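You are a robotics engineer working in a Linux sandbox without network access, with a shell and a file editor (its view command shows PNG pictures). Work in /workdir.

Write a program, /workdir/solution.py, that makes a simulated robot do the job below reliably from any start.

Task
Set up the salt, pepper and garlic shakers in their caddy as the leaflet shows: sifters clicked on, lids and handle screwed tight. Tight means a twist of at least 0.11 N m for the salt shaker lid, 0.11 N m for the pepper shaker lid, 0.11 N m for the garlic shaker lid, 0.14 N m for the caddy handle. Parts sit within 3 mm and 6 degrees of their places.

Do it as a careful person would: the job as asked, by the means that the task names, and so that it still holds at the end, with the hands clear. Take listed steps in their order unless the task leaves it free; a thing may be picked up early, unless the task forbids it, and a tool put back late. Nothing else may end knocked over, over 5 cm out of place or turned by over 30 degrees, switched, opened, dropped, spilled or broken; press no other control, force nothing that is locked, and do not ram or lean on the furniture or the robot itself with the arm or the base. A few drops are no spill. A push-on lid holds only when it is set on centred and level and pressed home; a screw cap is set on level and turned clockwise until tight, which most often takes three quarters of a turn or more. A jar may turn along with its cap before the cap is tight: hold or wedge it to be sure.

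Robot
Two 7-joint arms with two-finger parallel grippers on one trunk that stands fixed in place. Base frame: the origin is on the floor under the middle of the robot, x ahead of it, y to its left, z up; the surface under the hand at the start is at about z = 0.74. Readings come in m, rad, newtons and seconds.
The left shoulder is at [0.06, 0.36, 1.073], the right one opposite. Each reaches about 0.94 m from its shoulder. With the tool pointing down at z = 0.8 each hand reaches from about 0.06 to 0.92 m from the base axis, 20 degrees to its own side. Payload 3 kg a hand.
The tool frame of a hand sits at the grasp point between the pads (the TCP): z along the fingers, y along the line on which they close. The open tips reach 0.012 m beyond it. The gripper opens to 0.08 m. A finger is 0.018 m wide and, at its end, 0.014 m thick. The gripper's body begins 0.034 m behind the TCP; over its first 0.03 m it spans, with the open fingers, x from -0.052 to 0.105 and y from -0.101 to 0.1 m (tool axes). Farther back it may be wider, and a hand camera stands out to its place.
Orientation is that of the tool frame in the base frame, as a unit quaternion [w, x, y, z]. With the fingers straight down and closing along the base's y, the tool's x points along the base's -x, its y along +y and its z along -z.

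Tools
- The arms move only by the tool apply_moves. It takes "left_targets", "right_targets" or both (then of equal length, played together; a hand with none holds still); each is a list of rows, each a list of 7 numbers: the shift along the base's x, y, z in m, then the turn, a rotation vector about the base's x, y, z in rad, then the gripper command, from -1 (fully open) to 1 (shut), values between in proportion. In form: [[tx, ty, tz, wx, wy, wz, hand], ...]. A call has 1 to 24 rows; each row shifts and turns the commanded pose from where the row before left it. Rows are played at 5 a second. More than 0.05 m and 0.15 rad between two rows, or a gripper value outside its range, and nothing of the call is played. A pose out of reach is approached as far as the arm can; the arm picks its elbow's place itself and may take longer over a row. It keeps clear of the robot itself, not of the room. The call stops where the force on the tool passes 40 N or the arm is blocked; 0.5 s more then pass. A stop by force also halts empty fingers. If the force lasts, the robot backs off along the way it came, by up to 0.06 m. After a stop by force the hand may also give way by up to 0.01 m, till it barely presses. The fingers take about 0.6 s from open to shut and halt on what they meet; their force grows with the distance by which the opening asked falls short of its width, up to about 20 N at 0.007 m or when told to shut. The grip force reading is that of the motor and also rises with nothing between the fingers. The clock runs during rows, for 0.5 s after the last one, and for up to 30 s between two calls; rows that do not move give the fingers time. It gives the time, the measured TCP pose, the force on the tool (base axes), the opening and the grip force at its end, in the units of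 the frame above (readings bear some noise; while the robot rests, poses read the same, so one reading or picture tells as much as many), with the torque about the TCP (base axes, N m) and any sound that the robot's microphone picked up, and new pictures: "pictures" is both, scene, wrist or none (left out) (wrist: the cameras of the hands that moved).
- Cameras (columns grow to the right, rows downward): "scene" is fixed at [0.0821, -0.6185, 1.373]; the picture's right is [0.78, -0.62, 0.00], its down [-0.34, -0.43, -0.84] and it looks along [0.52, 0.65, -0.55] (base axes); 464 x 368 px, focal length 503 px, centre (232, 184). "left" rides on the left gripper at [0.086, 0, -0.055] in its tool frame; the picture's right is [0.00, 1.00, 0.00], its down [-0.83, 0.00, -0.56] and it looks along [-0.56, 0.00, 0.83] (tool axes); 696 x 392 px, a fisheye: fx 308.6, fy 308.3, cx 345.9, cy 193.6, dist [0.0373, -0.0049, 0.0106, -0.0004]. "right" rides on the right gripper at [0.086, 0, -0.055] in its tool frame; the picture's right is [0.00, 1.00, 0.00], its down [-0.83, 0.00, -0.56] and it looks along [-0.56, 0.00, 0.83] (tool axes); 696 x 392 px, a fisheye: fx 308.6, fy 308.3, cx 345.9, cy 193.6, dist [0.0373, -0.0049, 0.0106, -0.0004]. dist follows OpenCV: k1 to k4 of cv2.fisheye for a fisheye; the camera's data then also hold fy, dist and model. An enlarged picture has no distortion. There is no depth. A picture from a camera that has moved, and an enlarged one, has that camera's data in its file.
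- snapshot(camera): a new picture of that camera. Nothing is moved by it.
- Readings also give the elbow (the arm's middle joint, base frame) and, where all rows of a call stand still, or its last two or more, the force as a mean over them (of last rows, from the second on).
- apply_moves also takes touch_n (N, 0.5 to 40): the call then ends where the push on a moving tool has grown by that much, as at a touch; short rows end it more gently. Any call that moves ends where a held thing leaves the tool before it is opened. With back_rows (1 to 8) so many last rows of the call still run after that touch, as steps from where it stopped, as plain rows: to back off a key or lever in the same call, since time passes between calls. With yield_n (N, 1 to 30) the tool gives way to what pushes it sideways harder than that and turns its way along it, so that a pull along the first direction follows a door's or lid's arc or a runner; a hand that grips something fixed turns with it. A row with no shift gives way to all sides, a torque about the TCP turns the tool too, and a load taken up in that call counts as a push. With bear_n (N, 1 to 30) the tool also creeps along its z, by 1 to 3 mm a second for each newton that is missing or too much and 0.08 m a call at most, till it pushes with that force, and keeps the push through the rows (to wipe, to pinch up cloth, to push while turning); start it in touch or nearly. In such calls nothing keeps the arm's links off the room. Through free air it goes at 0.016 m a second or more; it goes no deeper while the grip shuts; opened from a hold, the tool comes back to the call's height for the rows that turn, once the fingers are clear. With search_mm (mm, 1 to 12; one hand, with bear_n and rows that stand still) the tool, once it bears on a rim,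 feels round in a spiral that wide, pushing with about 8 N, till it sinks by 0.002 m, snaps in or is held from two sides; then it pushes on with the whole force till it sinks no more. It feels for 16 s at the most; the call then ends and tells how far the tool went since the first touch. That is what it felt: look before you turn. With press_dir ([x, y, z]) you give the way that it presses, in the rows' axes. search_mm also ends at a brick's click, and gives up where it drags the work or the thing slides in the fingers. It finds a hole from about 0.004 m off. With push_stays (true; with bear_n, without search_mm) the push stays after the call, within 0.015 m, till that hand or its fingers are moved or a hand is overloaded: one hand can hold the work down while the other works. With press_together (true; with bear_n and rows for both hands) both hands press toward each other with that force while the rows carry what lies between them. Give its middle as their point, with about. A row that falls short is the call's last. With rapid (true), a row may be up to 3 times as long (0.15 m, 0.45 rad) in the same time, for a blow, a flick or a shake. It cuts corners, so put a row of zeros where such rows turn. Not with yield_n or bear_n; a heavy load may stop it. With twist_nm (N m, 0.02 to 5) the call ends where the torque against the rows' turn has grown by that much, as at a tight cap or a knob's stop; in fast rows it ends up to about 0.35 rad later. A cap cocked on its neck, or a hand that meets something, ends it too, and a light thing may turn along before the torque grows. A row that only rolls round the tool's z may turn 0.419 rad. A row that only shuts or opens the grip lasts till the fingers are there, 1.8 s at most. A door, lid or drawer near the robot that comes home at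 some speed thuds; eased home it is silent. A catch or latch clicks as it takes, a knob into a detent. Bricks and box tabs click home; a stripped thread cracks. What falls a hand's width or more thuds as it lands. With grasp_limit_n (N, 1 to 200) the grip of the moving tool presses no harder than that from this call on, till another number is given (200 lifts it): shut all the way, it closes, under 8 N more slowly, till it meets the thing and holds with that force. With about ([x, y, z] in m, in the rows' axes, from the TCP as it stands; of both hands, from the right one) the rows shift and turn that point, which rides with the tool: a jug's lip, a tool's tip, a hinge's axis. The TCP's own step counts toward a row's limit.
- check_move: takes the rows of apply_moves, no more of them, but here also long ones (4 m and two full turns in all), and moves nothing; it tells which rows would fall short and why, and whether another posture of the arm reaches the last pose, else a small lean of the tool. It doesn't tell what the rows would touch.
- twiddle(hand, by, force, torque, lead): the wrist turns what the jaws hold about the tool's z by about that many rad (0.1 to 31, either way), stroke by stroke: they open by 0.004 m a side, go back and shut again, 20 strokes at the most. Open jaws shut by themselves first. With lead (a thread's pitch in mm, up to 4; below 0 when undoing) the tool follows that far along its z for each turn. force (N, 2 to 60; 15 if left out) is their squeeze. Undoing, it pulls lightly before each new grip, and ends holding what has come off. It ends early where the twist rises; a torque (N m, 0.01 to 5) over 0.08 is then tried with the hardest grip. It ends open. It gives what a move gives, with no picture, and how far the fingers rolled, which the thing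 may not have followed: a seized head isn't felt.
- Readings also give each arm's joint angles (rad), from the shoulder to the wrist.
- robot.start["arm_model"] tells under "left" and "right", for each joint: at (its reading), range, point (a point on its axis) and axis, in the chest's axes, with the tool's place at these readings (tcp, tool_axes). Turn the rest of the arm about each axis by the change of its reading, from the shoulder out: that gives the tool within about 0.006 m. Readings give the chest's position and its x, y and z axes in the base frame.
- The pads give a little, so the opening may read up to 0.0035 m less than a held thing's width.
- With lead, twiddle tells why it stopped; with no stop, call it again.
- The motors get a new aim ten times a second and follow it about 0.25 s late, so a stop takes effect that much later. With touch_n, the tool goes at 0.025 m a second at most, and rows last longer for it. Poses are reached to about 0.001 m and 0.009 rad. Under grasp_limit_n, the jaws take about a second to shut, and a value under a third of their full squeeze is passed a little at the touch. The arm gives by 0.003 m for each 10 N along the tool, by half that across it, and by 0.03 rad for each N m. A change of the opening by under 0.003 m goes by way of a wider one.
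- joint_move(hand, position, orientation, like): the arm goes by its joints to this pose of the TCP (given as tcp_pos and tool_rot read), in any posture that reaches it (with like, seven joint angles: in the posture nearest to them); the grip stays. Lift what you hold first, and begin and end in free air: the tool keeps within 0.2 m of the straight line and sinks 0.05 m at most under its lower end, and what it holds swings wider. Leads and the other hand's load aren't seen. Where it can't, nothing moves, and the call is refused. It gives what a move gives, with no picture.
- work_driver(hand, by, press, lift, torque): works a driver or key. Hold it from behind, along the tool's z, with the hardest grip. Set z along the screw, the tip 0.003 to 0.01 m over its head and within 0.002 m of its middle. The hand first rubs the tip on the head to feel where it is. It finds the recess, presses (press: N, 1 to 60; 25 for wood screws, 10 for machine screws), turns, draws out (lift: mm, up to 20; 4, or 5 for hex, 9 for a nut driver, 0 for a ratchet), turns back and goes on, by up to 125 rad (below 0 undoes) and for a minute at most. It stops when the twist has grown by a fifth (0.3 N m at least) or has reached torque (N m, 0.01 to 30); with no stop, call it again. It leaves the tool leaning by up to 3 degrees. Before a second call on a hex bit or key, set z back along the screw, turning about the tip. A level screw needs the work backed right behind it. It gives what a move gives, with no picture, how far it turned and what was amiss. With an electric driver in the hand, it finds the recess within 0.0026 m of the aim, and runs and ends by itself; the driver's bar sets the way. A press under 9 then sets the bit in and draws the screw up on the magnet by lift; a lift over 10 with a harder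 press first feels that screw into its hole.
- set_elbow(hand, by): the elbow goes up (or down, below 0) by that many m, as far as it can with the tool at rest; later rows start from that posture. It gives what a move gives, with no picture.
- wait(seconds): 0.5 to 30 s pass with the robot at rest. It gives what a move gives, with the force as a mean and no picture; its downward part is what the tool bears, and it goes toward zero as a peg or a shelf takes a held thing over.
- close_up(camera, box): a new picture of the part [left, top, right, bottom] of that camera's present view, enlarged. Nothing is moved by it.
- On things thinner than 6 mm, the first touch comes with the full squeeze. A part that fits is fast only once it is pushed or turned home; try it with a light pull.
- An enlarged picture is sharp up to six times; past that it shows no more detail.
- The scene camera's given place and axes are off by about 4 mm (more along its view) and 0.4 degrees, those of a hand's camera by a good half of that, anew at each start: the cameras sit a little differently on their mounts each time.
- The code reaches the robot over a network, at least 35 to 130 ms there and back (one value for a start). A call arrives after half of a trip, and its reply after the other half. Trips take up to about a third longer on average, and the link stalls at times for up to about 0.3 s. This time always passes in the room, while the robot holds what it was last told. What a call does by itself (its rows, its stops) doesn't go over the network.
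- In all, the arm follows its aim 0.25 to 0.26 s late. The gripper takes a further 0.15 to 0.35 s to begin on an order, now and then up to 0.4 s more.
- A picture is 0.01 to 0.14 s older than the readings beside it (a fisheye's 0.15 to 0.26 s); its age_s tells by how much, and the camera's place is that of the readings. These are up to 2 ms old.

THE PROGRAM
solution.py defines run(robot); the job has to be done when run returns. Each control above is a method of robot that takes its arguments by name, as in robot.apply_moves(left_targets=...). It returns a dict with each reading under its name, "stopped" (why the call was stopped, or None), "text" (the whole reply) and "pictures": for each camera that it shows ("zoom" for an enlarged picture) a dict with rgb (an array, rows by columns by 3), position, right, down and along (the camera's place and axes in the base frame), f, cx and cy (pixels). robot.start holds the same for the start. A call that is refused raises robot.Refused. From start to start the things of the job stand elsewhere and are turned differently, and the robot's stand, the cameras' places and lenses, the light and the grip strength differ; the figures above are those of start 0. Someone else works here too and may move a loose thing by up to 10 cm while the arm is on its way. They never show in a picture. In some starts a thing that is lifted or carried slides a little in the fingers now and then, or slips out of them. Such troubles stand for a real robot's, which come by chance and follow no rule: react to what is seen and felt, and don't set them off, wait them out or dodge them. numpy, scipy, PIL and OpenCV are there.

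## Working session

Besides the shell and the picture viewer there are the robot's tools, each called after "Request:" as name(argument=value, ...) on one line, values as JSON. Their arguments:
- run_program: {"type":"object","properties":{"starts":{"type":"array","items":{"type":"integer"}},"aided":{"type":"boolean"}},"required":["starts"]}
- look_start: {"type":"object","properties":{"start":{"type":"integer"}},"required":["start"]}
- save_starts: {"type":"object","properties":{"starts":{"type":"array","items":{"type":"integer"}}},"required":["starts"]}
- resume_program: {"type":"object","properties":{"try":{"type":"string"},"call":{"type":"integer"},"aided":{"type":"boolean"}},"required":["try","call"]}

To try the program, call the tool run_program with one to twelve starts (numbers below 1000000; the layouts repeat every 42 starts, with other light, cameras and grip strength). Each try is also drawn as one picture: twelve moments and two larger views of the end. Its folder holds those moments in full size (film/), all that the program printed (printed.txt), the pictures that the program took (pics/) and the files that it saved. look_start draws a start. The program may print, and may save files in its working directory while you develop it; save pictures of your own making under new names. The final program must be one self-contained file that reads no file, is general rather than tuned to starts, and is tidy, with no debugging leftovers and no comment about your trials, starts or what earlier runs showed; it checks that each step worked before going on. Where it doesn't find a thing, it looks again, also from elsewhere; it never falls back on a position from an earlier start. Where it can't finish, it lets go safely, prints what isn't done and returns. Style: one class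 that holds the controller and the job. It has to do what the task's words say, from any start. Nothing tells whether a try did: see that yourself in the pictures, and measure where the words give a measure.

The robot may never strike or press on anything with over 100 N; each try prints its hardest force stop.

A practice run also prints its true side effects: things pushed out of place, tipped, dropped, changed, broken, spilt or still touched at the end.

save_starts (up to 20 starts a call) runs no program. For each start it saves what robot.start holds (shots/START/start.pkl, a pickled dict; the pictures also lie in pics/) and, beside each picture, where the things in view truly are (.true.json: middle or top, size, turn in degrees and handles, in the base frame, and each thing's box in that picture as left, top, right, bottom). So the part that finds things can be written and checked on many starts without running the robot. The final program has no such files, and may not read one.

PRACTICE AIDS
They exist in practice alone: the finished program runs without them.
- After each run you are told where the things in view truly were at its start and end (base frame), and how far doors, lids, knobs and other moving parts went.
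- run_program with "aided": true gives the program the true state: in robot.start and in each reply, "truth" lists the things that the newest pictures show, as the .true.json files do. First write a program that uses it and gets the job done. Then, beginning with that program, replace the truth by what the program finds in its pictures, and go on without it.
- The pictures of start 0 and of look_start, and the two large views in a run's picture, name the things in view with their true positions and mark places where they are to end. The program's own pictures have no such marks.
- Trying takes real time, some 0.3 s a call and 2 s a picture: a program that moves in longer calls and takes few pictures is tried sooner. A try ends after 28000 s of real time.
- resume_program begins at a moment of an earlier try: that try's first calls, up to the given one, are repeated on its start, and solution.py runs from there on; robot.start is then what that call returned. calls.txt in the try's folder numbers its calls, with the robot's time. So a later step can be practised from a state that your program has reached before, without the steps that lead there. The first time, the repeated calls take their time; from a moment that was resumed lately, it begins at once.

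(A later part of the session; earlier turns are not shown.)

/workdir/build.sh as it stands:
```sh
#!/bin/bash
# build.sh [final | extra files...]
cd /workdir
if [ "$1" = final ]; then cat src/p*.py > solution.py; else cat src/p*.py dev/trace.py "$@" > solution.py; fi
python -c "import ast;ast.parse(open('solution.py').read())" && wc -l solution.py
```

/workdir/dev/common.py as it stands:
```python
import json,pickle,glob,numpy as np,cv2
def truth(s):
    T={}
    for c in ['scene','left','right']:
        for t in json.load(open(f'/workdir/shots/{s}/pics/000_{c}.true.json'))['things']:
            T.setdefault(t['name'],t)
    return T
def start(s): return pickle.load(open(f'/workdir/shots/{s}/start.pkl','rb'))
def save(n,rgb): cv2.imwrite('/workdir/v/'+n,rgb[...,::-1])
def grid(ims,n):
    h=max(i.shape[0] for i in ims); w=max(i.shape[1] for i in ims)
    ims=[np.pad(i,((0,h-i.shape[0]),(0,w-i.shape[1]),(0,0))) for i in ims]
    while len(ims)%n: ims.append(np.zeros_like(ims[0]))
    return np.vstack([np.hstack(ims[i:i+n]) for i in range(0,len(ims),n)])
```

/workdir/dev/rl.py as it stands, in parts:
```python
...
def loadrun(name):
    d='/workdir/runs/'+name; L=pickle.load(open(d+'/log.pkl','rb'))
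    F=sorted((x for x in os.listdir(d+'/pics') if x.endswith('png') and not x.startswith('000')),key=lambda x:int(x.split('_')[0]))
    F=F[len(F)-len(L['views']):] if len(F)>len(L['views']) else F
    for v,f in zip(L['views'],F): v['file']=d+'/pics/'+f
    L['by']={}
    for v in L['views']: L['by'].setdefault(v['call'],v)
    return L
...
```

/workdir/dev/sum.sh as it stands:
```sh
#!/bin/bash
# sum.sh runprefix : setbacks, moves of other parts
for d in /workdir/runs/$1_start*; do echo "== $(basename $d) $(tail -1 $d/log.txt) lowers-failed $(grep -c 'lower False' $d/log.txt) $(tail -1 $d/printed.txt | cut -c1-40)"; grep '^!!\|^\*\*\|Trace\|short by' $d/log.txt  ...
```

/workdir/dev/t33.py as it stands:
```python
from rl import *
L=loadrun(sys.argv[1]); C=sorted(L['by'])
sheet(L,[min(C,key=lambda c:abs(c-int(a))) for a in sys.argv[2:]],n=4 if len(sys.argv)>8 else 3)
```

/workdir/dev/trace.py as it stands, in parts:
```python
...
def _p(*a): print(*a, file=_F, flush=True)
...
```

Request:
run_program(starts=[111,112,113,114,115,116,117,118,119,120,121,122], aided=true)

```text
start 111: the program ran to its end; ended at 948 s after 407 calls; force stops 0; side effects: none; picture: runs/022_start111/film.png
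truly, at the start (base frame, m): iron caddy middle [0.632, 0.077, 0.762], turned 2.0 degrees; salt shaker middle [0.789, 0.126, 0.786], turned -76.0 degrees; pepper shaker middle [0.469, 0.195, 0.786], turned 138.0 degrees; garlic shaker middle [0.813, 0.042, 0.786], turned -89.0 degrees; salt sifter middle [0.743, -0.254, 0.752], turned -15.0 degrees; salt shaker lid middle [0.589, -0.236, 0.76], turned 37.0 degrees; pepper sifter middle [0.645, -0.164, 0.754], turned -85.0 degrees; pepper shaker lid middle [0.73, -0.19, 0.762], turned -169.0 degrees; garlic sifter middle [0.592, -0.116, 0.754], turned 77.0 degrees; garlic shaker lid middle [0.722, -0.058, 0.762], turned -38.0 degrees; caddy handle middle [0.661, -0.082, 0.81], turned -17.0 degrees; shaker lid board middle [0.72, -0.147, 0.759], turned -90.0 degrees; orange t-shirt middle [0.826, -0.383, 0.772], its own corners (two of the hem, then the upper outer ends) [[0.819, -0.304, 0.741], [0.828, -0.376, 0.741], [0.726, -0.431, 0.741], [0.901, -0.328, 0.741]], the middle of its top edge [0.802, -0.467, 0.745], 20% lying open; shaker jar board middle [0.724, 0.282, 0.759], turned -92.0 degrees; teal towel middle [0.784, 0.503, 0.765], its own corners [[0.908, 0.478, 0.744], [0.811, 0.512, 0.741], [0.658, 0.552, 0.741], [0.808, 0.578, 0.741]], 19% lying open; seasoning leaflet middle [0.989, -0.024, 0.873], turned -91.0 degrees
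truly, at the end (base frame, m): iron caddy middle [0.632, 0.077, 0.762], turned 2.0 degrees; salt shaker middle [0.559, 0.065, 0.797], turned -178.0 degrees; pepper shaker middle [0.632, 0.068, 0.797], turned -178.0 degrees; garlic shaker middle [0.703, 0.07, 0.797], turned -89.0 degrees; salt shaker lid middle [0.559, 0.065, 0.836], turned -58.0 degrees; pepper shaker lid middle [0.632, 0.068, 0.836], turned 6.0 degrees; garlic shaker lid middle [0.703, 0.07, 0.836], turned 119.0 degrees; caddy handle middle [0.629, 0.128, 0.832], turned -11.0 degrees
The shakers are in the caddy, the sifters are on, and the lids and the handle are tight.

start 112: the program ran to its end; ended at 775 s after 280 calls; force stops 0; side effects: none; picture: runs/022_start112/film.png
truly, at the start (base frame, m): iron caddy middle [0.682, 0.019, 0.762], turned -3.0 degrees; salt shaker middle [0.553, 0.194, 0.763], turned 96.0 degrees; pepper shaker middle [0.736, 0.275, 0.795], turned 82.0 degrees; garlic shaker middle [0.846, 0.325, 0.792], turned 49.0 degrees; salt sifter middle [0.876, -0.185, 0.754], turned 90.0 degrees; salt shaker lid middle [0.887, 0.06, 0.753], turned 46.0 degrees; pepper sifter middle [0.605, 0.139, 0.745], turned -163.0 degrees; pepper shaker lid middle [0.606, -0.138, 0.753], turned -41.0 degrees; garlic sifter middle [0.671, -0.131, 0.754], turned -172.0 degrees; garlic shaker lid middle [0.851, -0.276, 0.762], turned 48.0 degrees; caddy handle middle [0.532, -0.232, 0.801], turned 146.0 degrees; shaker jar board middle [0.77, 0.24, 0.759], turned -90.0 degrees; shaker lid board middle [0.773, -0.22, 0.759], turned -89.0 degrees
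truly, at the end (base frame, m): iron caddy middle [0.682, 0.02, 0.762], turned -3.0 degrees; salt shaker middle [0.611, 0.013, 0.797], turned -93.0 degrees; pepper shaker middle [0.682, 0.011, 0.797], turned 179.0 degrees; garlic shaker middle [0.754, 0.006, 0.797], turned -3.0 degrees; salt shaker lid middle [0.611, 0.013, 0.836], turned -143.0 degrees; pepper shaker lid middle [0.682, 0.011, 0.836], turned 140.0 degrees; garlic shaker lid middle [0.754, 0.006, 0.836], turned -125.0 degrees; caddy handle middle [0.685, 0.071, 0.832], turned 146.0 degrees
The shakers are in the caddy, the sifters are on, and the lids and the handle are tight.

start 113: the program ran to its end; ended at 678 s after 252 calls; force stops 0; side effects: none; picture: runs/022_start113/film.png
truly, at the start (base frame, m): iron caddy middle [0.63, -0.025, 0.762], turned -90.0 degrees; salt shaker middle [0.681, 0.135, 0.795], turned -116.0 degrees; pepper shaker middle [0.764, 0.056, 0.786], turned 91.0 degrees; garlic shaker middle [0.689, 0.287, 0.791], turned 47.0 degrees; salt sifter middle [0.507, -0.124, 0.745], turned -93.0 degrees; salt shaker lid middle [0.467, -0.299, 0.753], turned 102.0 degrees; pepper sifter middle [0.698, -0.343, 0.754], turned 33.0 degrees; pepper shaker lid middle [0.595, -0.346, 0.762], turned 173.0 degrees; garlic sifter middle [0.758, -0.039, 0.745], turned 173.0 degrees; garlic shaker lid middle [0.645, -0.251, 0.762], turned 125.0 degrees; caddy handle middle [0.711, -0.268, 0.81], turned -114.0 degrees; shaker jar board middle [0.653, 0.194, 0.759], turned -88.0 degrees; seasoning leaflet middle [0.928, 0.095, 0.873], turned -92.0 degrees; shaker lid board middle [0.67, -0.247, 0.759], turned -90.0 degrees; teal towel middle [0.734,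 0.403, 0.765], its own corners [[0.858, 0.378, 0.744], [0.761, 0.412, 0.741], [0.608, 0.452, 0.741], [0.758, 0.478, 0.741]], 19% lying open
truly, at the end (base frame, m): iron caddy middle [0.63, -0.025, 0.762], turned -90.0 degrees; salt shaker middle [0.622, 0.048, 0.797], turned -90.0 degrees; pepper shaker middle [0.62, -0.025, 0.797], turned 0.0 degrees; garlic shaker middle [0.621, -0.097, 0.797], turned -91.0 degrees; salt sifter middle [0.622, 0.048, 0.84], turned 175.0 degrees; salt shaker lid middle [0.622, 0.048, 0.836], turned -80.0 degrees; pepper sifter middle [0.62, -0.025, 0.84], turned 41.0 degrees; pepper shaker lid middle [0.62, -0.025, 0.836], turned 118.0 degrees; garlic sifter middle [0.621, -0.097, 0.84], turned 112.0 degrees; garlic shaker lid middle [0.621, -0.097, 0.836], turned -70.0 degrees; caddy handle middle [0.681, -0.025, 0.832], turned -101.0 degrees
The shakers are in the caddy, the sifters are on, and the lids and the handle are tight.

start 114: the program ran to its end; ended at 760 s after 307 calls; force stops 0; side effects: none; picture: runs/022_start114/film.png
truly, at the start (base frame, m): iron caddy middle [0.63, 0.125, 0.762], turned -90.0 degrees; salt shaker middle [0.584, 0.251, 0.79], turned -84.0 degrees; pepper shaker middle [0.633, 0.472, 0.763], turned 176.0 degrees; garlic shaker middle [0.443, 0.327, 0.786], turned -52.0 degrees; salt sifter middle [0.65, -0.195, 0.754], turned -162.0 degrees; salt shaker lid middle [0.72, -0.042, 0.762], turned 91.0 degrees; pepper sifter middle [0.776, 0.148, 0.745], turned -34.0 degrees; pepper shaker lid middle [0.558, -0.052, 0.762], turned -4.0 degrees; garlic sifter middle [0.632, -0.11, 0.754], turned 129.0 degrees; garlic shaker lid middle [0.759, 0.061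, 0.753], turned -86.0 degrees; caddy handle middle [0.486, -0.105, 0.801], turned -166.0 degrees; shaker jar board middle [0.67, 0.34, 0.759], turned -90.0 degrees; shaker lid board middle [0.67, -0.097, 0.759], turned -90.0 degrees; seasoning leaflet middle [0.94, 0.125, 0.873], turned -90.0 degrees; teal towel middle [0.735, 0.552, 0.765], its own corners [[0.858, 0.528, 0.744], [0.762, 0.562, 0.741], [0.608, 0.602, 0.741], [0.758, 0.628, 0.741]], 19% lying open; orange t-shirt middle [0.776, -0.333, 0.772], its own corners (two of the hem, then the upper outer ends) [[0.769, -0.254, 0.741], [0.778, -0.326, 0.741], [0.676, -0.382, 0.741], [0.851, -0.278, 0.741]], the middle of its top edge [0.751, -0.417, 0.745], 20% lying open
truly, at the end (base frame, m): iron caddy middle [0.63, 0.125, 0.762], turned -90.0 degrees; salt shaker middle [0.621, 0.196, 0.797], turned -90.0 degrees; pepper shaker middle [0.62, 0.125, 0.797], turned -90.0 degrees; garlic shaker middle [0.62, 0.053, 0.797], turned -91.0 degrees; salt shaker lid middle [0.621, 0.196, 0.836], turned -88.0 degrees; pepper shaker lid middle [0.62, 0.125, 0.836], turned 170.0 degrees; garlic shaker lid middle [0.62, 0.053, 0.836], turned 69.0 degrees; caddy handle middle [0.681, 0.125, 0.832], turned -7.0 degrees; shaker jar board middle [0.67, 0.34, 0.759], turned -90.0 degrees
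The shakers are in the caddy, the sifters are on, and the lids and the handle are tight.

start 115: the program ran to its end; ended at 653 s after 242 calls; force stops 0; side effects: none; picture: runs/022_start115/film.png
truly, at the start (base frame, m): iron caddy middle [0.553, 0.078, 0.762], turned 178.0 degrees; salt shaker middle [0.567, 0.285, 0.795], turned -140.0 degrees; pepper shaker middle [0.775, 0.031, 0.786], turned 30.0 degrees; garlic shaker middle [0.751, 0.156, 0.792], turned -133.0 degrees; salt sifter middle [0.626, -0.276, 0.754], turned 149.0 degrees; salt shaker lid middle [0.515, -0.14, 0.758], turned -113.0 degrees; pepper sifter middle [0.836, -0.258, 0.745], turned -129.0 degrees; pepper shaker lid middle [0.758, -0.048, 0.753], turned -18.0 degrees; garlic sifter middle [0.725, -0.222, 0.754], turned 44.0 degrees; garlic shaker lid middle [0.67, -0.063, 0.753], turned -20.0 degrees; caddy handle middle [0.472, -0.3, 0.801], turned 162.0 degrees; orange t-shirt middle [0.776, -0.433, 0.772], its own corners (two of the hem, then the upper outer ends) [[0.769, -0.354, 0.741], [0.778, -0.426, 0.741], [0.676, -0.481, 0.741], [0.851, -0.378, 0.741]], the middle of its top edge [0.752, -0.517, 0.745], 20% lying open; shaker lid board middle [0.67, -0.197, 0.759], turned -90.0 degrees
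truly, at the end (base frame, m): iron caddy middle [0.553, 0.078, 0.762], turned 178.0 degrees; salt shaker middle [0.626, 0.085, 0.797], turned 178.0 degrees; pepper shaker middle [0.553, 0.088, 0.797], turned 88.0 degrees; garlic shaker middle [0.481, 0.089, 0.797], turned -4.0 degrees; salt sifter middle [0.626, 0.085, 0.84], turned 92.0 degrees; salt shaker lid middle [0.626, 0.085, 0.836], turned 64.0 degrees; pepper shaker lid middle [0.553, 0.088, 0.836], turned 175.0 degrees; garlic sifter middle [0.481, 0.089, 0.84], turned 112.0 degrees; garlic shaker lid middle [0.481, 0.089, 0.836], turned 129.0 degrees; caddy handle middle [0.552, 0.027, 0.832], turned 160.0 degrees
truly, parts that move: green mailer front wall turns from 90 (shut) to 0 (open) degrees: 0 at the start, 0 to 0 on the way, 0 at the end; green mailer right front ear turns from 90 (shut) to 0 (open) degrees: -0 at the start, -0 to -0 on the way, -0 at the end
The shakers are in the caddy, the sifters are on, and the lids and the handle are tight.

start 116: the program ran to its end; ended at 680 s after 262 calls; force stops 0; side effects: none; picture: runs/022_start116/film.png
truly, at the start (base frame, m): iron caddy middle [0.673, 0.109, 0.762], turned -176.0 degrees; salt shaker middle [0.665, 0.365, 0.795], turned -103.0 degrees; pepper shaker middle [0.795, 0.344, 0.795], turned -77.0 degrees; garlic shaker middle [0.593, 0.363, 0.795], turned -59.0 degrees; salt sifter middle [0.812, -0.128, 0.754], turned -137.0 degrees; salt shaker lid middle [0.616, -0.107, 0.762], turned -116.0 degrees; pepper sifter middle [0.83, 0.096, 0.745], turned 112.0 degrees; pepper shaker lid middle [0.588, -0.02, 0.753], turned 165.0 degrees; garlic sifter middle [0.826, -0.195, 0.754], turned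 104.0 degrees; garlic shaker lid middle [0.583, -0.237, 0.759], turned 11.0 degrees; caddy handle middle [0.695, -0.184, 0.81], turned 0.0 degrees; shaker lid board middle [0.72, -0.147, 0.759], turned -90.0 degrees
truly, at the end (base frame, m): iron caddy middle [0.673, 0.109, 0.762], turned -176.0 degrees; salt shaker middle [0.744, 0.123, 0.797], turned -88.0 degrees; pepper shaker middle [0.673, 0.118, 0.797], turned -87.0 degrees; garlic shaker middle [0.602, 0.112, 0.797], turned -85.0 degrees; salt shaker lid middle [0.744, 0.123, 0.836], turned 61.0 degrees; pepper shaker lid middle [0.673, 0.118, 0.836], turned 33.0 degrees; garlic sifter middle [0.602, 0.112, 0.84], turned 104.0 degrees; garlic shaker lid middle [0.602, 0.112, 0.836], turned -171.0 degrees; caddy handle middle [0.677, 0.058, 0.832], turned 8.0 degrees
The shakers are in the caddy, the sifters are on, and the lids and the handle are tight.

start 117: the program ran to its end; ended at 690 s after 261 calls; force stops 0; side effects: none; picture: runs/022_start117/film.png
truly, at the start (base frame, m): iron caddy middle [0.73, -0.025, 0.762], turned -90.0 degrees; salt shaker middle [0.785, 0.3, 0.786], turned -48.0 degrees; pepper shaker middle [0.827, 0.126, 0.795], turned 93.0 degrees; garlic shaker middle [0.639, 0.208, 0.795], turned 121.0 degrees; salt sifter middle [0.799, -0.284, 0.754], turned 32.0 degrees; salt shaker lid middle [0.614, -0.193, 0.753], turned 116.0 degrees; pepper sifter middle [0.765, -0.345, 0.754], turned -150.0 degrees; pepper shaker lid middle [0.616, -0.047, 0.753], turned -1.0 degrees; garlic sifter middle [0.674, -0.345, 0.754], turned 147.0 degrees; garlic shaker lid middle [0.884, -0.041, 0.753], turned -150.0 degrees; caddy handle middle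 [0.693, -0.256, 0.81], turned -131.0 degrees; shaker lid board middle [0.786, -0.252, 0.759], turned -88.0 degrees
truly, at the end (base frame, m): iron caddy middle [0.73, -0.025, 0.762], turned -90.0 degrees; salt shaker middle [0.72, 0.048, 0.797], turned 0.0 degrees; pepper shaker middle [0.721, -0.024, 0.797], turned -179.0 degrees; garlic shaker middle [0.721, -0.096, 0.797], turned -179.0 degrees; salt shaker lid middle [0.72, 0.048, 0.836], turned 11.0 degrees; pepper shaker lid middle [0.721, -0.024, 0.836], turned -90.0 degrees; garlic shaker lid middle [0.721, -0.096, 0.836], turned 34.0 degrees; caddy handle middle [0.781, -0.025, 0.832], turned -130.0 degrees
The shakers are in the caddy, the sifters are on, and the lids and the handle are tight.

start 118: the program ran to its end; ended at 830 s after 344 calls; force stops 0; side effects: none; picture: runs/022_start118/film.png
truly, at the start (base frame, m): iron caddy middle [0.751, 0.025, 0.762], turned 7.0 degrees; salt shaker middle [0.792, 0.298, 0.795], turned -49.0 degrees; pepper shaker middle [0.641, 0.338, 0.79], turned -19.0 degrees; garlic shaker middle [0.612, 0.106, 0.763], turned -34.0 degrees; salt sifter middle [0.568, -0.01, 0.745], turned -42.0 degrees; salt shaker lid middle [0.543, -0.081, 0.753], turned 70.0 degrees; pepper sifter middle [0.541, 0.086, 0.745], turned 107.0 degrees; pepper shaker lid middle [0.73, -0.296, 0.762], turned -138.0 degrees; garlic sifter middle [0.819, -0.184, 0.754], turned 47.0 degrees; garlic shaker lid middle [0.652, -0.281, 0.762], turned 43.0 degrees; caddy handle middle [0.793, -0.118, 0.81], turned 114.0 degrees; shaker jar board middle [0.722, 0.243, 0.759], turned -88.0 degrees; teal towel middle [0.784, 0.453, 0.765], its own corners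 [[0.908, 0.428, 0.744], [0.811, 0.462, 0.741], [0.658, 0.502, 0.741], [0.808, 0.528, 0.741]], 19% lying open; shaker lid board middle [0.734, -0.198, 0.759], turned -93.0 degrees
truly, at the end (base frame, m): iron caddy middle [0.751, 0.025, 0.762], turned 7.0 degrees; salt shaker middle [0.68, 0.007, 0.797], turned 8.0 degrees; pepper shaker middle [0.752, 0.017, 0.797], turned 8.0 degrees; garlic shaker middle [0.823, 0.026, 0.797], turned 96.0 degrees; salt shaker lid middle [0.68, 0.007, 0.836], turned -119.0 degrees; pepper shaker lid middle [0.752, 0.017, 0.836], turned 45.0 degrees; garlic shaker lid middle [0.823, 0.026, 0.836], turned -86.0 degrees; caddy handle middle [0.744, 0.076, 0.832], turned 114.0 degrees
The shakers are in the caddy, the sifters are on, and the lids and the handle are tight.

start 119: the program ran to its end; ended at 915 s after 366 calls; force stops 0; side effects: none; picture: runs/022_start119/film.png
truly, at the start (base frame, m): iron caddy middle [0.762, -0.011, 0.762], turned 0.0 degrees; salt shaker middle [0.757, 0.343, 0.763], turned -93.0 degrees; pepper shaker middle [0.785, 0.13, 0.795], turned -177.0 degrees; garlic shaker middle [0.706, 0.174, 0.795], turned 88.0 degrees; salt sifter middle [0.754, -0.143, 0.753], turned 125.0 degrees; salt shaker lid middle [0.769, -0.286, 0.762], turned -12.0 degrees; pepper sifter middle [0.869, -0.342, 0.754], turned 127.0 degrees; pepper shaker lid middle [0.753, -0.357, 0.76], turned 1.0 degrees; garlic sifter middle [0.6, -0.05, 0.745], turned -142.0 degrees; garlic shaker lid middle [0.866, -0.259, 0.762], turned 145.0 degrees; caddy handle middle [0.82, -0.123, 0.801], turned -140.0 degrees; shaker jar board middle [0.761, 0.197, 0.759], turned -96.0 degrees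; shaker lid board middle [0.77, -0.247, 0.759], turned -90.0 degrees; teal towel middle [0.835, 0.402, 0.765], its own corners [[0.958, 0.378, 0.744], [0.862, 0.412, 0.741], [0.708, 0.452, 0.741], [0.858, 0.478, 0.741]], 19% lying open
truly, at the end (base frame, m): iron caddy middle [0.762, -0.011, 0.762], turned 0.0 degrees; salt shaker middle [0.69, -0.019, 0.797], turned 1.0 degrees; pepper shaker middle [0.762, -0.021, 0.797], turned 178.0 degrees; garlic shaker middle [0.834, -0.021, 0.797], turned 88.0 degrees; salt shaker lid middle [0.69, -0.019, 0.836], turned 155.0 degrees; pepper shaker lid middle [0.762, -0.021, 0.836], turned -98.0 degrees; garlic shaker lid middle [0.834, -0.021, 0.836], turned -11.0 degrees; caddy handle middle [0.762, 0.04, 0.832], turned -139.0 degrees
The shakers are in the caddy, the sifters are on, and the lids and the handle are tight.

start 120: the program ran to its end; ended at 715 s after 277 calls; force stops 0; side effects: none; picture: runs/022_start120/film.png
truly, at the start (base frame, m): iron caddy middle [0.753, -0.063, 0.762], turned -95.0 degrees; salt shaker middle [0.89, -0.085, 0.786], turned -14.0 degrees; pepper shaker middle [0.849, 0.198, 0.795], turned 172.0 degrees; garlic shaker middle [0.796, 0.106, 0.795], turned -129.0 degrees; salt sifter middle [0.608, -0.199, 0.745], turned -17.0 degrees; salt shaker lid middle [0.72, -0.394, 0.762], turned -122.0 degrees; pepper sifter middle [0.59, 0.016, 0.745], turned 97.0 degrees; pepper shaker lid middle [0.587, -0.072, 0.753], turned -72.0 degrees; garlic sifter middle [0.489, -0.265, 0.745], turned 61.0 degrees; garlic shaker lid middle [0.779, -0.295, 0.762], turned 175.0 degrees; caddy handle middle [0.681, -0.265, 0.81], turned 161.0 degrees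; shaker jar board middle [0.772, 0.147, 0.759], turned -91.0 degrees; shaker lid board middle [0.77, -0.297, 0.759], turned -90.0 degrees; teal towel middle [0.835, 0.352, 0.765], its own corners [[0.958, 0.328, 0.744], [0.862, 0.362, 0.741], [0.708, 0.402, 0.741], [0.858, 0.428, 0.741]], 19% lying open
truly, at the end (base frame, m): iron caddy middle [0.753, -0.064, 0.762], turned -95.0 degrees; salt shaker middle [0.75, 0.009, 0.797], turned -6.0 degrees; pepper shaker middle [0.744, -0.063, 0.797], turned 85.0 degrees; garlic shaker middle [0.737, -0.135, 0.797], turned -94.0 degrees; salt sifter middle [0.75, 0.009, 0.84], turned 80.0 degrees; salt shaker lid middle [0.75, 0.009, 0.836], turned 166.0 degrees; pepper sifter middle [0.744, -0.063, 0.84], turned 170.0 degrees; pepper shaker lid middle [0.744, -0.063, 0.836], turned 87.0 degrees; garlic sifter middle [0.737, -0.135, 0.84], turned 59.0 degrees; garlic shaker lid middle [0.737, -0.135, 0.836], turned -4.0 degrees; caddy handle middle [0.804, -0.068, 0.832], turned 169.0 degrees
The shakers are in the caddy, the sifters are on, and the lids and the handle are tight.

start 121: the program ran to its end; ended at 668 s after 252 calls; force stops 0; side effects: none; picture: runs/022_start121/film.png
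truly, at the start (base frame, m): iron caddy middle [0.479, 0.046, 0.762], turned 175.0 degrees; salt shaker middle [0.648, 0.036, 0.786], turned -170.0 degrees; pepper shaker middle [0.657, 0.347, 0.786], turned -134.0 degrees; garlic shaker middle [0.748, 0.065, 0.786], turned 81.0 degrees; salt sifter middle [0.828, -0.296, 0.745], turned 18.0 degrees; salt shaker lid middle [0.744, -0.053, 0.753], turned 67.0 degrees; pepper sifter middle [0.618, -0.184, 0.754], turned 43.0 degrees; pepper shaker lid middle [0.405, -0.158, 0.753], turned -128.0 degrees; garlic sifter middle [0.755, -0.174, 0.754], turned 120.0 degrees; garlic shaker lid middle [0.671, -0.267, 0.762], turned 71.0 degrees; caddy handle middle [0.803, 0.003, 0.801], turned -14.0 degrees; shaker jar board middle [0.675, 0.234, 0.759], turned -91.0 degrees; shaker lid board middle [0.67, -0.197, 0.759], turned -90.0 degrees; teal towel middle [0.734, 0.453, 0.765], its own corners [[0.858, 0.428, 0.744], [0.761, 0.462, 0.741], [0.608, 0.502, 0.741], [0.758, 0.528, 0.741]], 19% lying open; orange t-shirt middle [0.776, -0.433, 0.772], its own corners (two of the hem, then the upper outer ends) [[0.769, -0.354, 0.741], [0.778, -0.426, 0.741], [0.676, -0.481, 0.741], [0.851, -0.378, 0.741]], the middle of its top edge [0.752, -0.517, 0.745], 20% lying open; seasoning leaflet middle [0.941, 0.038, 0.873], turned -91.0 degrees
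truly, at the end (base frame, m): iron caddy middle [0.478, 0.046, 0.762], turned 174.0 degrees; salt shaker middle [0.552, 0.047, 0.797], turned 174.0 degrees; pepper shaker middle [0.479, 0.055, 0.797], turned 175.0 degrees; garlic shaker middle [0.408, 0.062, 0.797], turned 83.0 degrees; salt shaker lid middle [0.552, 0.047, 0.836], turned -39.0 degrees; pepper shaker lid middle [0.479, 0.055, 0.836], turned 53.0 degrees; garlic sifter middle [0.408, 0.062, 0.84], turned 124.0 degrees; garlic shaker lid middle [0.408, 0.062, 0.836], turned -106.0 degrees; caddy handle middle [0.473, -0.005, 0.832], turned -6.0 degrees
The shakers are in the caddy, the sifters are on, and the lids and the handle are tight.

start 122: the program ran to its end; ended at 668 s after 240 calls; force stops 0; side effects: none; picture: runs/022_start122/film.png
truly, at the start (base frame, m): iron caddy middle [0.68, 0.075, 0.762], turned -90.0 degrees; salt shaker middle [0.717, 0.374, 0.792], turned -136.0 degrees; pepper shaker middle [0.821, 0.121, 0.786], turned -88.0 degrees; garlic shaker middle [0.531, 0.179, 0.786], turned 66.0 degrees; salt sifter middle [0.755, -0.064, 0.754], turned -4.0 degrees; salt shaker lid middle [0.726, -0.136, 0.762], turned -86.0 degrees; pepper sifter middle [0.556, 0.067, 0.745], turned -17.0 degrees; pepper shaker lid middle [0.736, -0.236, 0.762], turned 39.0 degrees; garlic sifter middle [0.794, 0.004, 0.745], turned 28.0 degrees; garlic shaker lid middle [0.592, -0.229, 0.762], turned 174.0 degrees; caddy handle middle [0.556, -0.104, 0.801], turned 77.0 degrees; shaker jar board middle [0.739, 0.294, 0.759], turned -87.0 degrees; teal towel middle [0.784, 0.503, 0.765], its own corners [[0.908, 0.478, 0.744], [0.811, 0.512, 0.741], [0.658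, 0.552, 0.741], [0.808, 0.578, 0.741]], 19% lying open; shaker lid board middle [0.72, -0.147, 0.759], turned -90.0 degrees
truly, at the end (base frame, m): iron caddy middle [0.68, 0.075, 0.762], turned -90.0 degrees; salt shaker middle [0.67, 0.148, 0.797], turned -179.0 degrees; pepper shaker middle [0.671, 0.076, 0.797], turned 0.0 degrees; garlic shaker middle [0.67, 0.003, 0.797], turned 0.0 degrees; salt shaker lid middle [0.67, 0.148, 0.836], turned 100.0 degrees; pepper shaker lid middle [0.671, 0.076, 0.836], turned -48.0 degrees; garlic shaker lid middle [0.67, 0.003, 0.836], turned -15.0 degrees; caddy handle middle [0.731, 0.075, 0.832], turned 80.0 degrees
The shakers are in the caddy, the sifters are on, and the lids and the handle are tight.
```

```bash
cd /workdir; dev/sum.sh 022 170 22
```

```text
== 022_start111 end 948.2 cpu 193 wall 2082 elbow 0.56 0.60 lowers-failed 0 The shakers are in the caddy, the sifter
!! #163 [341] inspect: the pepper shaker lid is not where it was best 0.45
** #212 moved salt shaker [0.559, 0.064, 0.797] -> [0.557, 0.068, 0.801] tilt 1->7 (last seen #211)
** #212 moved salt sifter [0.558, 0.064, 0.841] -> [0.553, 0.072, 0.844] tilt 1->7 (last seen #211)
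** #213 moved salt shaker [0.557, 0.068, 0.801] -> [0.544, 0.083, 0.826] tilt 7->0 (last seen #212)
** #213 moved salt sifter [0.553, 0.072, 0.844] -> [0.544, 0.083, 0.869] tilt 7->0 (last seen #212)
!! #216 [468] measure: the salt shaker is not where it was best 0.16
!! #223 [480] inspect: the salt shaker is not where it was best 0.36
!! #245 [524] inspect: the salt shaker is not where it was best 0.14
!! #247 [528] inspect: the salt shaker is not where it was best 0.32
!! #269 [572] inspect: the salt shaker is not where it was best 0.07
!! #277 [591] inspect: the salt shaker is not where it was best 0.31
!! #290 [618] inspect: the salt shaker is not where it was best 0.12
!! #292 [622] inspect: the salt shaker is not where it was best 0.40
!! #305 [648] inspect: the salt shaker is not where it was best 0.07
!! #309 [654] inspect: the salt shaker is not where it was best 0.37
!! #322 [681] inspect: the salt shaker is not where it was best 0.00
!! #325 [689] inspect: the salt shaker is not where it was best 0.37
** #348 moved salt sifter [0.543, 0.083, 0.869] -> [0.544, 0.083, 0.899] tilt 0->0 (last seen #347)
** #348 moved salt shaker lid [0.543, 0.083, 0.87] -> [0.544, 0.083, 0.899] tilt 0->0 (last seen #347)
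** #349 moved salt sifter [0.544, 0.083, 0.899] -> [0.557, 0.063, 0.984] tilt 0->0 (last seen #348)
** #349 moved salt shaker lid [0.544, 0.083, 0.899] -> [0.557, 0.063, 0.984] tilt 0->0 (last seen #348)
** #353 moved salt sifter [0.557, 0.064, 0.984] -> [0.562, 0.064, 0.887] tilt 0->1 (last seen #352)
== 022_start112 end 774.5 cpu 193 wall 1868 elbow 0.56 0.39 lowers-failed 0 The shakers are in the caddy, the sifter
== 022_start113 end 677.6 cpu 132 wall 1745 elbow 0.37 0.39 lowers-failed 0 The shakers are in the caddy, the sifter
!! #113 [220] reach_for: the fingers met something beside the garlic sifter best 0.00
== 022_start114 end 760.0 cpu 138 wall 1815 elbow 0.57 0.49 lowers-failed 0 The shakers are in the caddy, the sifter
** #42 moved caddy handle [0.486, -0.105, 0.801] -> [0.504, -0.173, 0.755] tilt 0->88 (last seen #41)
   #267 [605] apply_m right p[0.4203, 0.3187, 0.9297] F[-0.1, -0.3, 0.7] M[-0.02, 0.0, -0.03] w0.0389  right hand out of reach, approached as far as the arm can: row 8 (r
!! #267 [605] go: the right hand did not arrive: None best 0.00
   #268 [607] apply_m right p[0.4202, 0.3188, 0.9297] F[0.3, -1.8, -0.4] M[-0.02, 0.02, -0.02] w0.0389  right hand out of reach, approached as far as the arm can: row 2 (
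!! #268 [607] go: the right hand did not arrive: None best 0.00
   #269 [610] apply_m right p[0.4203, 0.3188, 0.9297] F[-0.6, 0.9, 0.0] M[0.04, -0.01, -0.04] w0.0389  right hand out of reach, approached as far as the arm can: row 2 (r
!! #269 [610] go: the right hand did not arrive: None best 0.00
   #270 [612] apply_m right p[0.4203, 0.3188, 0.9297] F[-0.7, 0.5, 0.5] M[0.0, -0.01, 0.0] w0.0389  right hand out of reach, approached as far as the arm can: row 2 (row 
!! #270 [612] go: the right hand did not arrive: None best 0.00
   #271 [614] apply_m right p[0.4203, 0.3188, 0.9297] F[-0.3, -0.2, -0.1] M[0.0, -0.04, 0.01] w0.0389  right hand out of reach, approached as far as the arm can: row 2 (r
!! #271 [614] go: the right hand did not arrive: None best 0.00
   #272 [616] apply_m right p[0.4203, 0.3188, 0.9297] F[0.2, 0.3, 0.3] M[-0.02, 0.01, 0.03] w0.0389  right hand out of reach, approached as far as the arm can: row 2 (row
!! #272 [616] go: the right hand did not arrive: None best 0.00
   #273 [619] apply_m right p[0.4203, 0.3188, 0.9297] F[0.9, 0.4, 0.2] M[-0.04, 0.0, 0.01] w0.0389  right hand out of reach, approached as far as the arm can: row 2 (row 
!! #273 [619] go: the right hand did not arrive: None best 0.00
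   #274 [621] apply_m right p[0.4203, 0.3188, 0.9297] F[-0.3, 0.6, 0.3] M[0.02, 0.03, -0.01] w0.0389  right hand out of reach, approached as far as the arm can: row 2 (ro
!! #274 [621] go: the right hand did not arrive: None best 0.00
   #275 [624] apply_m right p[0.4203, 0.3188, 0.9297] F[0.5, -0.2, -0.1] M[-0.02, 0.02, 0.0] w0.0389  right hand out of reach, approached as far as the arm can: row 2 (ro
!! #275 [624] go: the right hand did not arrive: None best 0.00
   #276 [626] apply_m right p[0.4206, 0.3187, 0.9285] F[0.7, 0.4, 0.0] M[0.0, 0.01, 0.01] w0.0389  right hand out of reach, approached as far as the arm can: row 3 (row 3
!! #276 [626] go: the right hand did not arrive: None best 0.00
== 022_start115 end 652.6 cpu 109 wall 1584 elbow 0.37 0.38 lowers-failed 0 The shakers are in the caddy, the sifter
== 022_start116 end 679.6 cpu 131 wall 1744 elbow 0.50 0.40 lowers-failed 0 The shakers are in the caddy, the sifter
== 022_start117 end 690.1 cpu 117 wall 1787 elbow 0.37 0.40 lowers-failed 0 The shakers are in the caddy, the sifter
== 022_start118 end 830.5 cpu 152 wall 1951 elbow 0.54 0.43 lowers-failed 0 The shakers are in the caddy, the sifter
== 022_start119 end 914.8 cpu 257 wall 2103 elbow 0.39 0.44 lowers-failed 0 The shakers are in the caddy, the sifter
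!! #161 [371] reach_for: the fingers met something beside the pepper sifter best 0.00
== 022_start120 end 715.3 cpu 119 wall 1771 elbow 0.41 0.38 lowers-failed 0 The shakers are in the caddy, the sifter
== 022_start121 end 668.3 cpu 111 wall 1754 elbow 0.40 0.58 lowers-failed 0 The shakers are in the caddy, the sifter
== 022_start122 end 668.4 cpu 147 wall 1728 elbow 0.37 0.41 lowers-failed 0 The shakers are in the caddy, the sifter
```

```bash
cd /workdir && awk '/^#1[5-9][0-9] .*advance|^#2[01][0-9] .*advance/{p=1} p' runs/022_start111/log.txt | cut -c1-215 | head -90
```

```text
#150 [272] advance ======== garlic shaker lid
  #150 plan_fastening right lean0 tw-0.81 st0.686  
  #153 refit True garlic shaker at(702.6 70.7 797.1) t0.1 ERR(-0.4 -0.3 0.1) tt0 ty-88.0 s0.82 
   #154 [278] apply_m right p[0.7024, 0.0703, 0.8518] F[0.6, -0.2, -0.1] M[0.03, 0.02, -0.01] w0.0522 
   #155 [278] apply_m right p[0.703, 0.0709, 0.8443] F[-0.2, -0.1, -0.1] M[0.04, -0.02, 0.02] w0.0522 
  #155 reach_for off(0.4 0.2 -0.2)  
   #156 [329] twiddle right p[0.7032, 0.0701, 0.8403] F[0.5, 0.3, -0.1] M[0.0, -0.01, -0.01] w0.0645 the twist at the wrist rose to the torque asked for fingers rolled: 9.285 strokes: 6
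  #158 refit True garlic shaker at(703.4 70.6 796.5) t0.2 ERR(-0.6 0.6 -0.5) tt0 ty-89.0 s0.76 
  #158 refit True garlic shaker lid at(703.3 70.1 835.9) t0.4 ERR(-0.7 0.1 -0.1) tt0 ty119.0 s0.76 
  #158 check_seated at(703.3 70.1 835.9) t0.4 ERR(-0.7 0.1 -0.1) tt0 ty119.0 misfit(0.4 -4.3) True s0.76 
  #158 fasten fast True s0.82 
#158 [331] advance ======== pepper shaker lid
  #158 plan pepper shaker lid c2.7 right seat_goals h17.5 lam-0 lean0 tw0.19 st0.611  3.6s
#158 [331] approach pepper shaker lid
  #161 inspect at(729.8 -190.2 762.5) t0.0 ERR(-0.2 -0.2 0.5) tt0 ty-169.0 s0.81 
  #161 plan pepper shaker lid c2.6 right seat_goals h17.5 lam-0 lean0 tw0.19 st0.611  2.2s
!! #163 [341] inspect: the pepper shaker lid is not where it was best 0.45
#165 [344] advance ======== pepper shaker lid
  #167 find pepper shaker lid  at(813.0 -179.9 762.5) t0.0 ERR(-1.0 0.1 0.5) tt0 ty-167.0 s0.82 
  #167 plan pepper shaker lid c3.7 right seat_goals h17.5 lam-0 lean0 tw-0.88 st0.693  2.7s
#167 [348] approach pepper shaker lid
  #170 inspect at(814.0 -180.3 762.5) t0.0 ERR(-0.0 -0.3 0.5) tt0 ty-167.0 s0.82 
  #170 plan pepper shaker lid c3.7 right seat_goals h17.5 lam-0 lean0 tw-0.88 st0.694  3.1s
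  #172 inspect at(814.1 -180.3 762.5) t0.0 ERR(0.1 -0.3 0.5) tt0 ty-167.0 s0.90 
   #173 [362] apply_m right p[0.8127, -0.1796, 0.7751] F[1.2, -0.6, -0.1] M[-0.04, 0.0, 0.04] w0.052 
   #174 [363] apply_m right p[0.8141, -0.18, 0.7659] F[-0.3, -0.1, 0.0] M[-0.02, 0.0, 0.01] w0.052 
  #174 reach_for off(0.0 0.3 -0.6)  
  #175 set_grip 0.0421  
  #179 measure_held True at(632.4 68.1 907.0) t0.7 ERR(0.4 0.1 -1.0) tt0 ty-172.0 tcp-in-part(-0.6 0.2 17.4) axis[-0.0167 -0.002  -0.9999] s0.69 
  #180 refit True pepper shaker at(631.2 68.2 797.0) t0.3 ERR(0.2 0.2 -0.0) tt0 ty-178.0 s0.75 
   #182 [372] apply_m right p[0.6303, 0.0694, 0.8676] F[0.0, 0.3, 0.0] M[0.0, -0.02, 0.01] w0.0421 
   #183 [374] apply_m right p[0.63, 0.0668, 0.8442] F[-0.1, -0.5, 0.4] M[0.04, -0.02, -0.03] w0.0421 stopped in row 2 (right hand): touch
  #183 lower True off(-0.4 -1.4 -0.3)  
  #184 set_grip 0.0642  
  #186 refit True pepper shaker at(631.4 67.1 797.1) t0.2 ERR(-0.6 0.1 0.1) tt0 ty-178.0 s0.75 
  #186 refit True pepper shaker lid at(631.4 67.1 841.0) t0.6 ERR(-0.6 0.1 1.0) tt0 ty-173.0 s0.82 
  #186 check_seated at(631.4 67.1 841.0) t0.6 ERR(-0.6 0.1 1.0) tt0 ty-173.0 misfit(0.1 0.2) True s0.82 
#186 [376] advance ======== pepper shaker lid
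  #186 plan_fastening right lean0 tw-1.38 st0.626  
  #189 refit True pepper shaker at(631.7 67.3 797.1) t0.2 ERR(-0.3 0.3 0.1) tt0 ty-178.0 s0.75 
   #190 [382] apply_m right p[0.6312, 0.0658, 0.8523] F[-0.2, 0.1, 0.5] M[0.01, 0.0, 0.0] w0.0522 
   #191 [382] apply_m right p[0.6311, 0.0671, 0.844] F[0.5, -0.3, -0.2] M[-0.01, 0.02, -0.04] w0.0522 
  #191 reach_for off(-0.5 -0.2 -0.8)  
   #192 [434] twiddle right p[0.6319, 0.0676, 0.8391] F[0.3, 0.3, 0.4] M[-0.02, 0.02, -0.01] w0.0649 the twist at the wrist rose to the torque asked for fingers rolled: 9.652 strokes: 5
  #194 refit True pepper shaker at(631.7 67.8 796.8) t0.2 ERR(-0.3 -0.2 -0.2) tt0 ty-179.0 s0.83 
  #194 refit True pepper shaker lid at(631.8 67.8 836.0) t0.3 ERR(-0.2 -0.2 -0.0) tt0 ty6.0 s0.81 
  #194 check_seated at(631.8 67.8 836.0) t0.3 ERR(-0.2 -0.2 -0.0) tt0 ty6.0 misfit(0.0 -4.5) True s0.83 
  #194 fasten fast True s0.83 
#194 [436] advance ======== salt shaker lid
  #194 plan salt shaker lid c2.5 right seat_goals h17.5 lam-0 lean20 tw-0.38 st0.416  3.0s
#194 [436] approach salt shaker lid
  #197 inspect at(588.5 -236.8 760.4) t22.2 ERR(-0.5 -0.8 0.4) tt21 ty37.0 s0.74 
  #197 plan salt shaker lid c2.4 right seat_goals h17.5 lam-0 lean22 tw-0.26 st0.414  3.3s
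  #199 inspect at(588.5 -236.8 760.3) t22.2 ERR(-0.5 -0.8 0.3) tt21 ty37.0 s0.85 
   #200 [450] apply_m right p[0.586, -0.2392, 0.7714] F[-0.6, 0.0, -0.3] M[-0.01, 0.01, -0.01] w0.0518 
   #201 [451] apply_m right p[0.5857, -0.2374, 0.7636] F[-0.6, 0.6, -0.1] M[-0.03, -0.01, 0.01] w0.0518 
  #201 reach_for off(-1.5 0.2 -0.4)  
  #202 set_grip 0.042  
  #206 measure_held True at(559.1 65.3 907.6) t1.8 ERR(0.1 0.3 -0.4) tt1 ty33.0 tcp-in-part(-2.9 0.0 18.4) axis[-0.0307  0.0092 -0.9995] s0.71 
  #207 refit True salt shaker at(558.7 64.9 797.4) t0.2 ERR(-0.3 -0.1 0.4) tt0 ty92.0 s0.82 
   #209 [460] apply_m right p[0.556, 0.0647, 0.8692] F[-0.4, 0.4, -0.3] M[0.0, 0.01, 0.02] w0.042 
   #210 [462] apply_m right p[0.5566, 0.0625, 0.8614] F[0.3, -0.8, -0.8] M[0.0, -0.01, -0.02] w0.042 stopped in row 2 (right hand): touch
   #211 [463] apply_m right p[0.5564, 0.0627, 0.8456] F[0.7, -0.7, -0.1] M[-0.01, 0.02, 0.01] w0.042 stopped in row 1 (right hand): touch
  #211 lower True off(0.2 -0.6 -0.4)  
** #212 moved salt shaker [0.559, 0.064, 0.797] -> [0.557, 0.068, 0.801] tilt 1->7 (last seen #211)
** #212 moved salt sifter [0.558, 0.064, 0.841] -> [0.553, 0.072, 0.844] tilt 1->7 (last seen #211)
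  #212 set_grip 0.0638  
** #213 moved salt shaker [0.557, 0.068, 0.801] -> [0.544, 0.083, 0.826] tilt 7->0 (last seen #212)
** #213 moved salt sifter [0.553, 0.072, 0.844] -> [0.544, 0.083, 0.869] tilt 7->0 (last seen #212)
  #214 refit False salt shaker at(558.7 64.9 797.4) t0.2 ERR(14.7 -18.1 -28.6) tt0 ty95.0 s0.10 
  #214 refit False salt shaker lid at(558.8 64.2 840.7) t0.1 ERR(14.8 -18.8 -29.3) tt0 ty36.0 s0.00 
  #216 refit False salt shaker at(558.7 64.9 797.4) t0.2 ERR(14.7 -18.1 -28.6) tt0 ty95.0 s0.16 
  #216 refit False salt shaker lid at(558.8 64.2 840.7) t0.1 ERR(14.8 -18.8 -29.3) tt0 ty36.0 s0.09 
!! #216 [468] measure: the salt shaker is not where it was best 0.16
#216 [468] advance ======== salt shaker
  #219 find caddy  at(631.2 77.1 762.0) t0.0 ERR(-0.8 0.1 -0.0) tt0 ty2.0; salt shaker LOST at(558.7 64.9 797.4) t0.2 ERR(14.7 -18.1 -28.6) tt0 ty95.0; salt shaker lid LOST at(558.8 64.2 840.7) t0.1 ERR(14.8 -18.8 -
  #221 find salt shaker LOST at(558.7 64.9 797.4) t0.2 ERR(14.7 -18.1 -28.6) tt0 ty95.0; salt shaker lid LOST at(558.8 64.2 840.7) t0.1 ERR(14.8 -18.8 -29.3) tt0 ty36.0 s0.63 
!! #223 [480] inspect: the salt shaker is not where it was best 0.36
  #232 survey 
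      caddy  at(630.6 77.6 762.0) t0.0 ERR(-1.4 0.6 0.0) tt0 ty2.0
      salt shaker LOST at(559.6 65.4 797.0) t0.0 ERR(15.6 -17.6 -29.0) tt0 ty95.0
      salt shaker lid LOST at(558.8 64.2 840.7) t0.1 ERR(14.8 -18.8 -29.3) tt0 ty36.0
      caddy handle  at(660.4 -80.5 810.5) t0.0 ERR(-0.6 1.5 0.5) tt0 ty-17.0 s0.66 7.7s
  #241 survey 
      caddy  at(630.3 76.7 762.0) t0.0 ERR(-1.7 -0.3 -0.0) tt0 ty2.0
      salt shaker  at(570.7 107.6 801.1) t5.9 ERR(26.7 24.6 -24.9) tt0 ty95.0
      salt shaker lid LOST at(558.8 64.2 840.7) t0.1 ERR(14.8 -18.8 -29.3) tt0 ty36.0
      caddy handle  at(660.7 -80.5 810.5) t0.0 ERR(-0.3 1.5 0.5) tt0 ty-17.0 s0.65 7.8s
  #241 plan salt shaker c16.9 left seat_goals h73.0 lam-0 lean6 tw-0.33 st0.471  
  #241 in_the_way -> None  
```

```bash
cd /workdir/dev && OMP_NUM_THREADS=1 python t33.py 022_start111 205 206 207 214 216 223; grep -A14 '^#216 .468. adv' ../runs/022_start111/log.txt >/dev/null; OMP_NUM_THREADS=1 python - <<'E'
from rl import *
L=loadrun('022_start111')
for c in (207,214): print(L['by'][c]['tcp'])
for c in (207,214,216): print(c,{k:(t['centre'],t.get('tilt'),t.get('yaw'),t['call']) for k,t in L['by'][c]['truth'].items() if 'salt' in k or 'caddy' in k})
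E
sed -n 208,214p ../runs/022_start111/calls.txt
```

```text
[[-0.8432 -0.5376  0.0025  0.5568]
 [-0.5376  0.8432 -0.0014  0.0639]
 [-0.0014 -0.0025 -1.      0.9126]
 [ 0.      0.      0.      1.    ]]
[[-0.8463 -0.5324  0.02    0.5565]
 [-0.5319  0.8465  0.0245  0.0625]
 [-0.03    0.0101 -0.9995  0.9081]
 [ 0.      0.      0.      1.    ]]
207 {'iron caddy': ([0.632, 0.077, 0.762], 0, 2.0, 207), 'salt shaker': ([0.559, 0.065, 0.797], 0, 92.0, 207), 'salt sifter': ([0.559, 0.065, 0.84], 0, 87.0, 207), 'salt shaker lid': ([0.559, 0.065, 0.908], 1, 33.0, 207), 'caddy handle': ([0.661, -0.082, 0.81], 0, -17.0, 207)}
214 {'iron caddy': ([0.632, 0.077, 0.762], 0, 2.0, 214), 'salt shaker': ([0.544, 0.083, 0.826], 0, 95.0, 214), 'salt sifter': ([0.544, 0.083, 0.869], 0, 90.0, 214), 'salt shaker lid': ([0.544, 0.083, 0.87], 0, 36.0, 214), 'caddy handle': ([0.661, -0.082, 0.81], 0, -17.0, 214)}
216 {'iron caddy': ([0.632, 0.077, 0.762], 0, 2.0, 216), 'salt shaker': ([0.544, 0.083, 0.826], 0, 95.0, 216), 'salt sifter': ([0.544, 0.083, 0.869], 0, 90.0, 216), 'salt shaker lid': ([0.544, 0.083, 0.87], 0, 36.0, 216), 'caddy handle': ([0.661, -0.082, 0.81], 0, -17.0, 216)}
208 459.3 s apply_moves
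209 460.4 s apply_moves
210 461.7 s apply_moves
211 463.4 s apply_moves
212 464.7 s apply_moves
213 466.3 s apply_moves
214 466.3 s close_up
```

View /workdir/v/a.png

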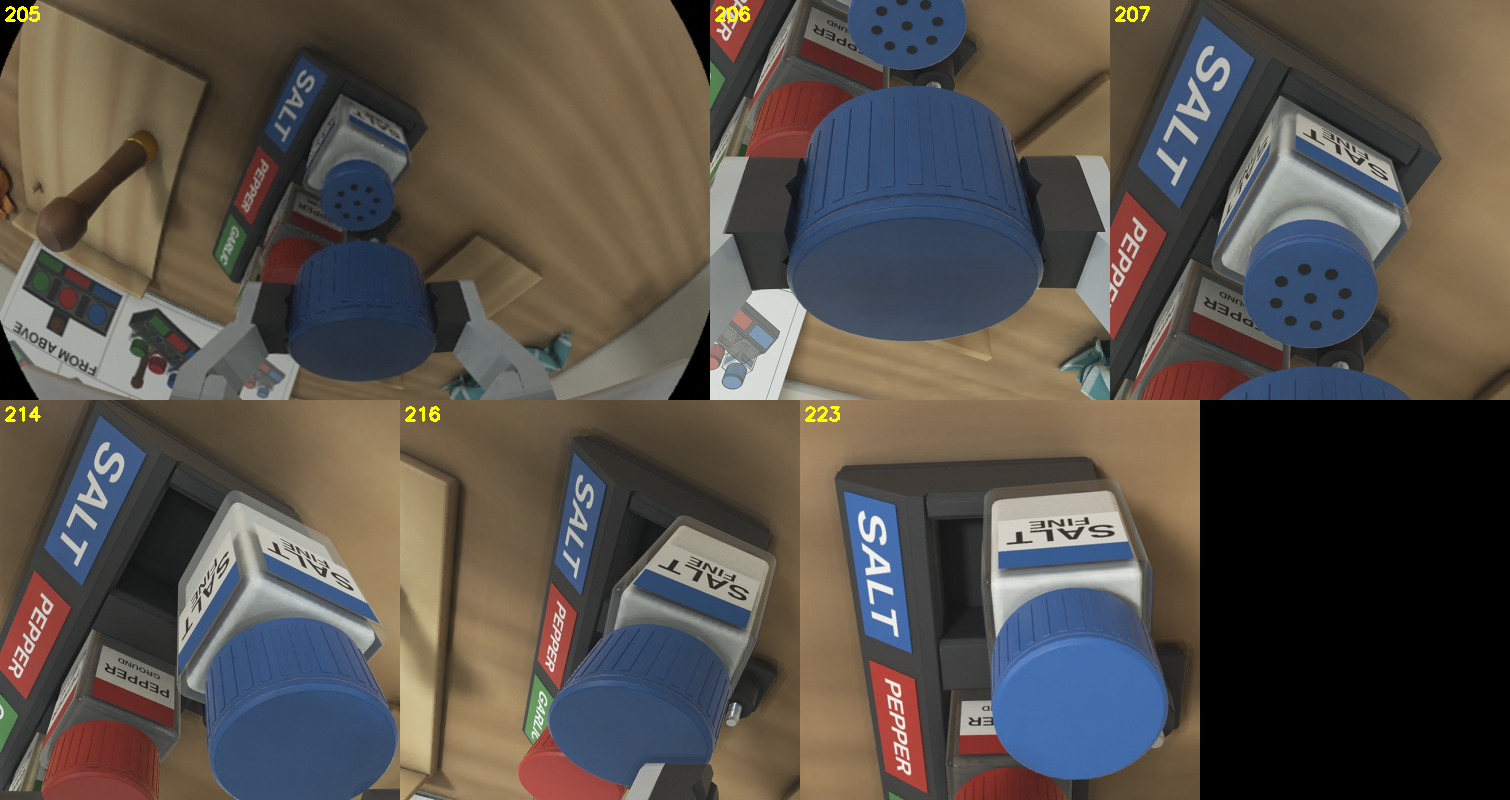

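```bash
cd /workdir && cat > dev/x5.py <<'E'

def experiment(job):
    r = job.robot; h = 'right'
    def st(tag, rep):
        job.readings = rep
        t = _T.get('salt shaker'), _T.get('salt shaker lid')
        _p(tag, 'w', rep[h+'_opening'], 'g', rep[h+'_grip_force'], 'F', rep[h+'_force'], 'M', rep[h+'_ft_torque'], rep[h+'_tcp_pos'], [(x['centre'], x['tilt']) for x in t if x])
    def grip(o, shift=(0,0,0), n=1):
        st(f'grip {o} {shift}', r.apply_moves(right_targets=[[*shift,0,0,0,1-2*o/.08]]*n))
        r.close_up(camera=h, box=[230,200,470,390])
    st('start', r.start); r.close_up(camera=h, box=[230,200,470,390])
    grip(.064); st('wait', r.wait(seconds=2)); grip(.072); grip(.08); grip(.08,(0,0,.004)); grip(.08,(0,0,.004))
E
./build.sh dev/x5.py
```

```text
1768 solution.py
```

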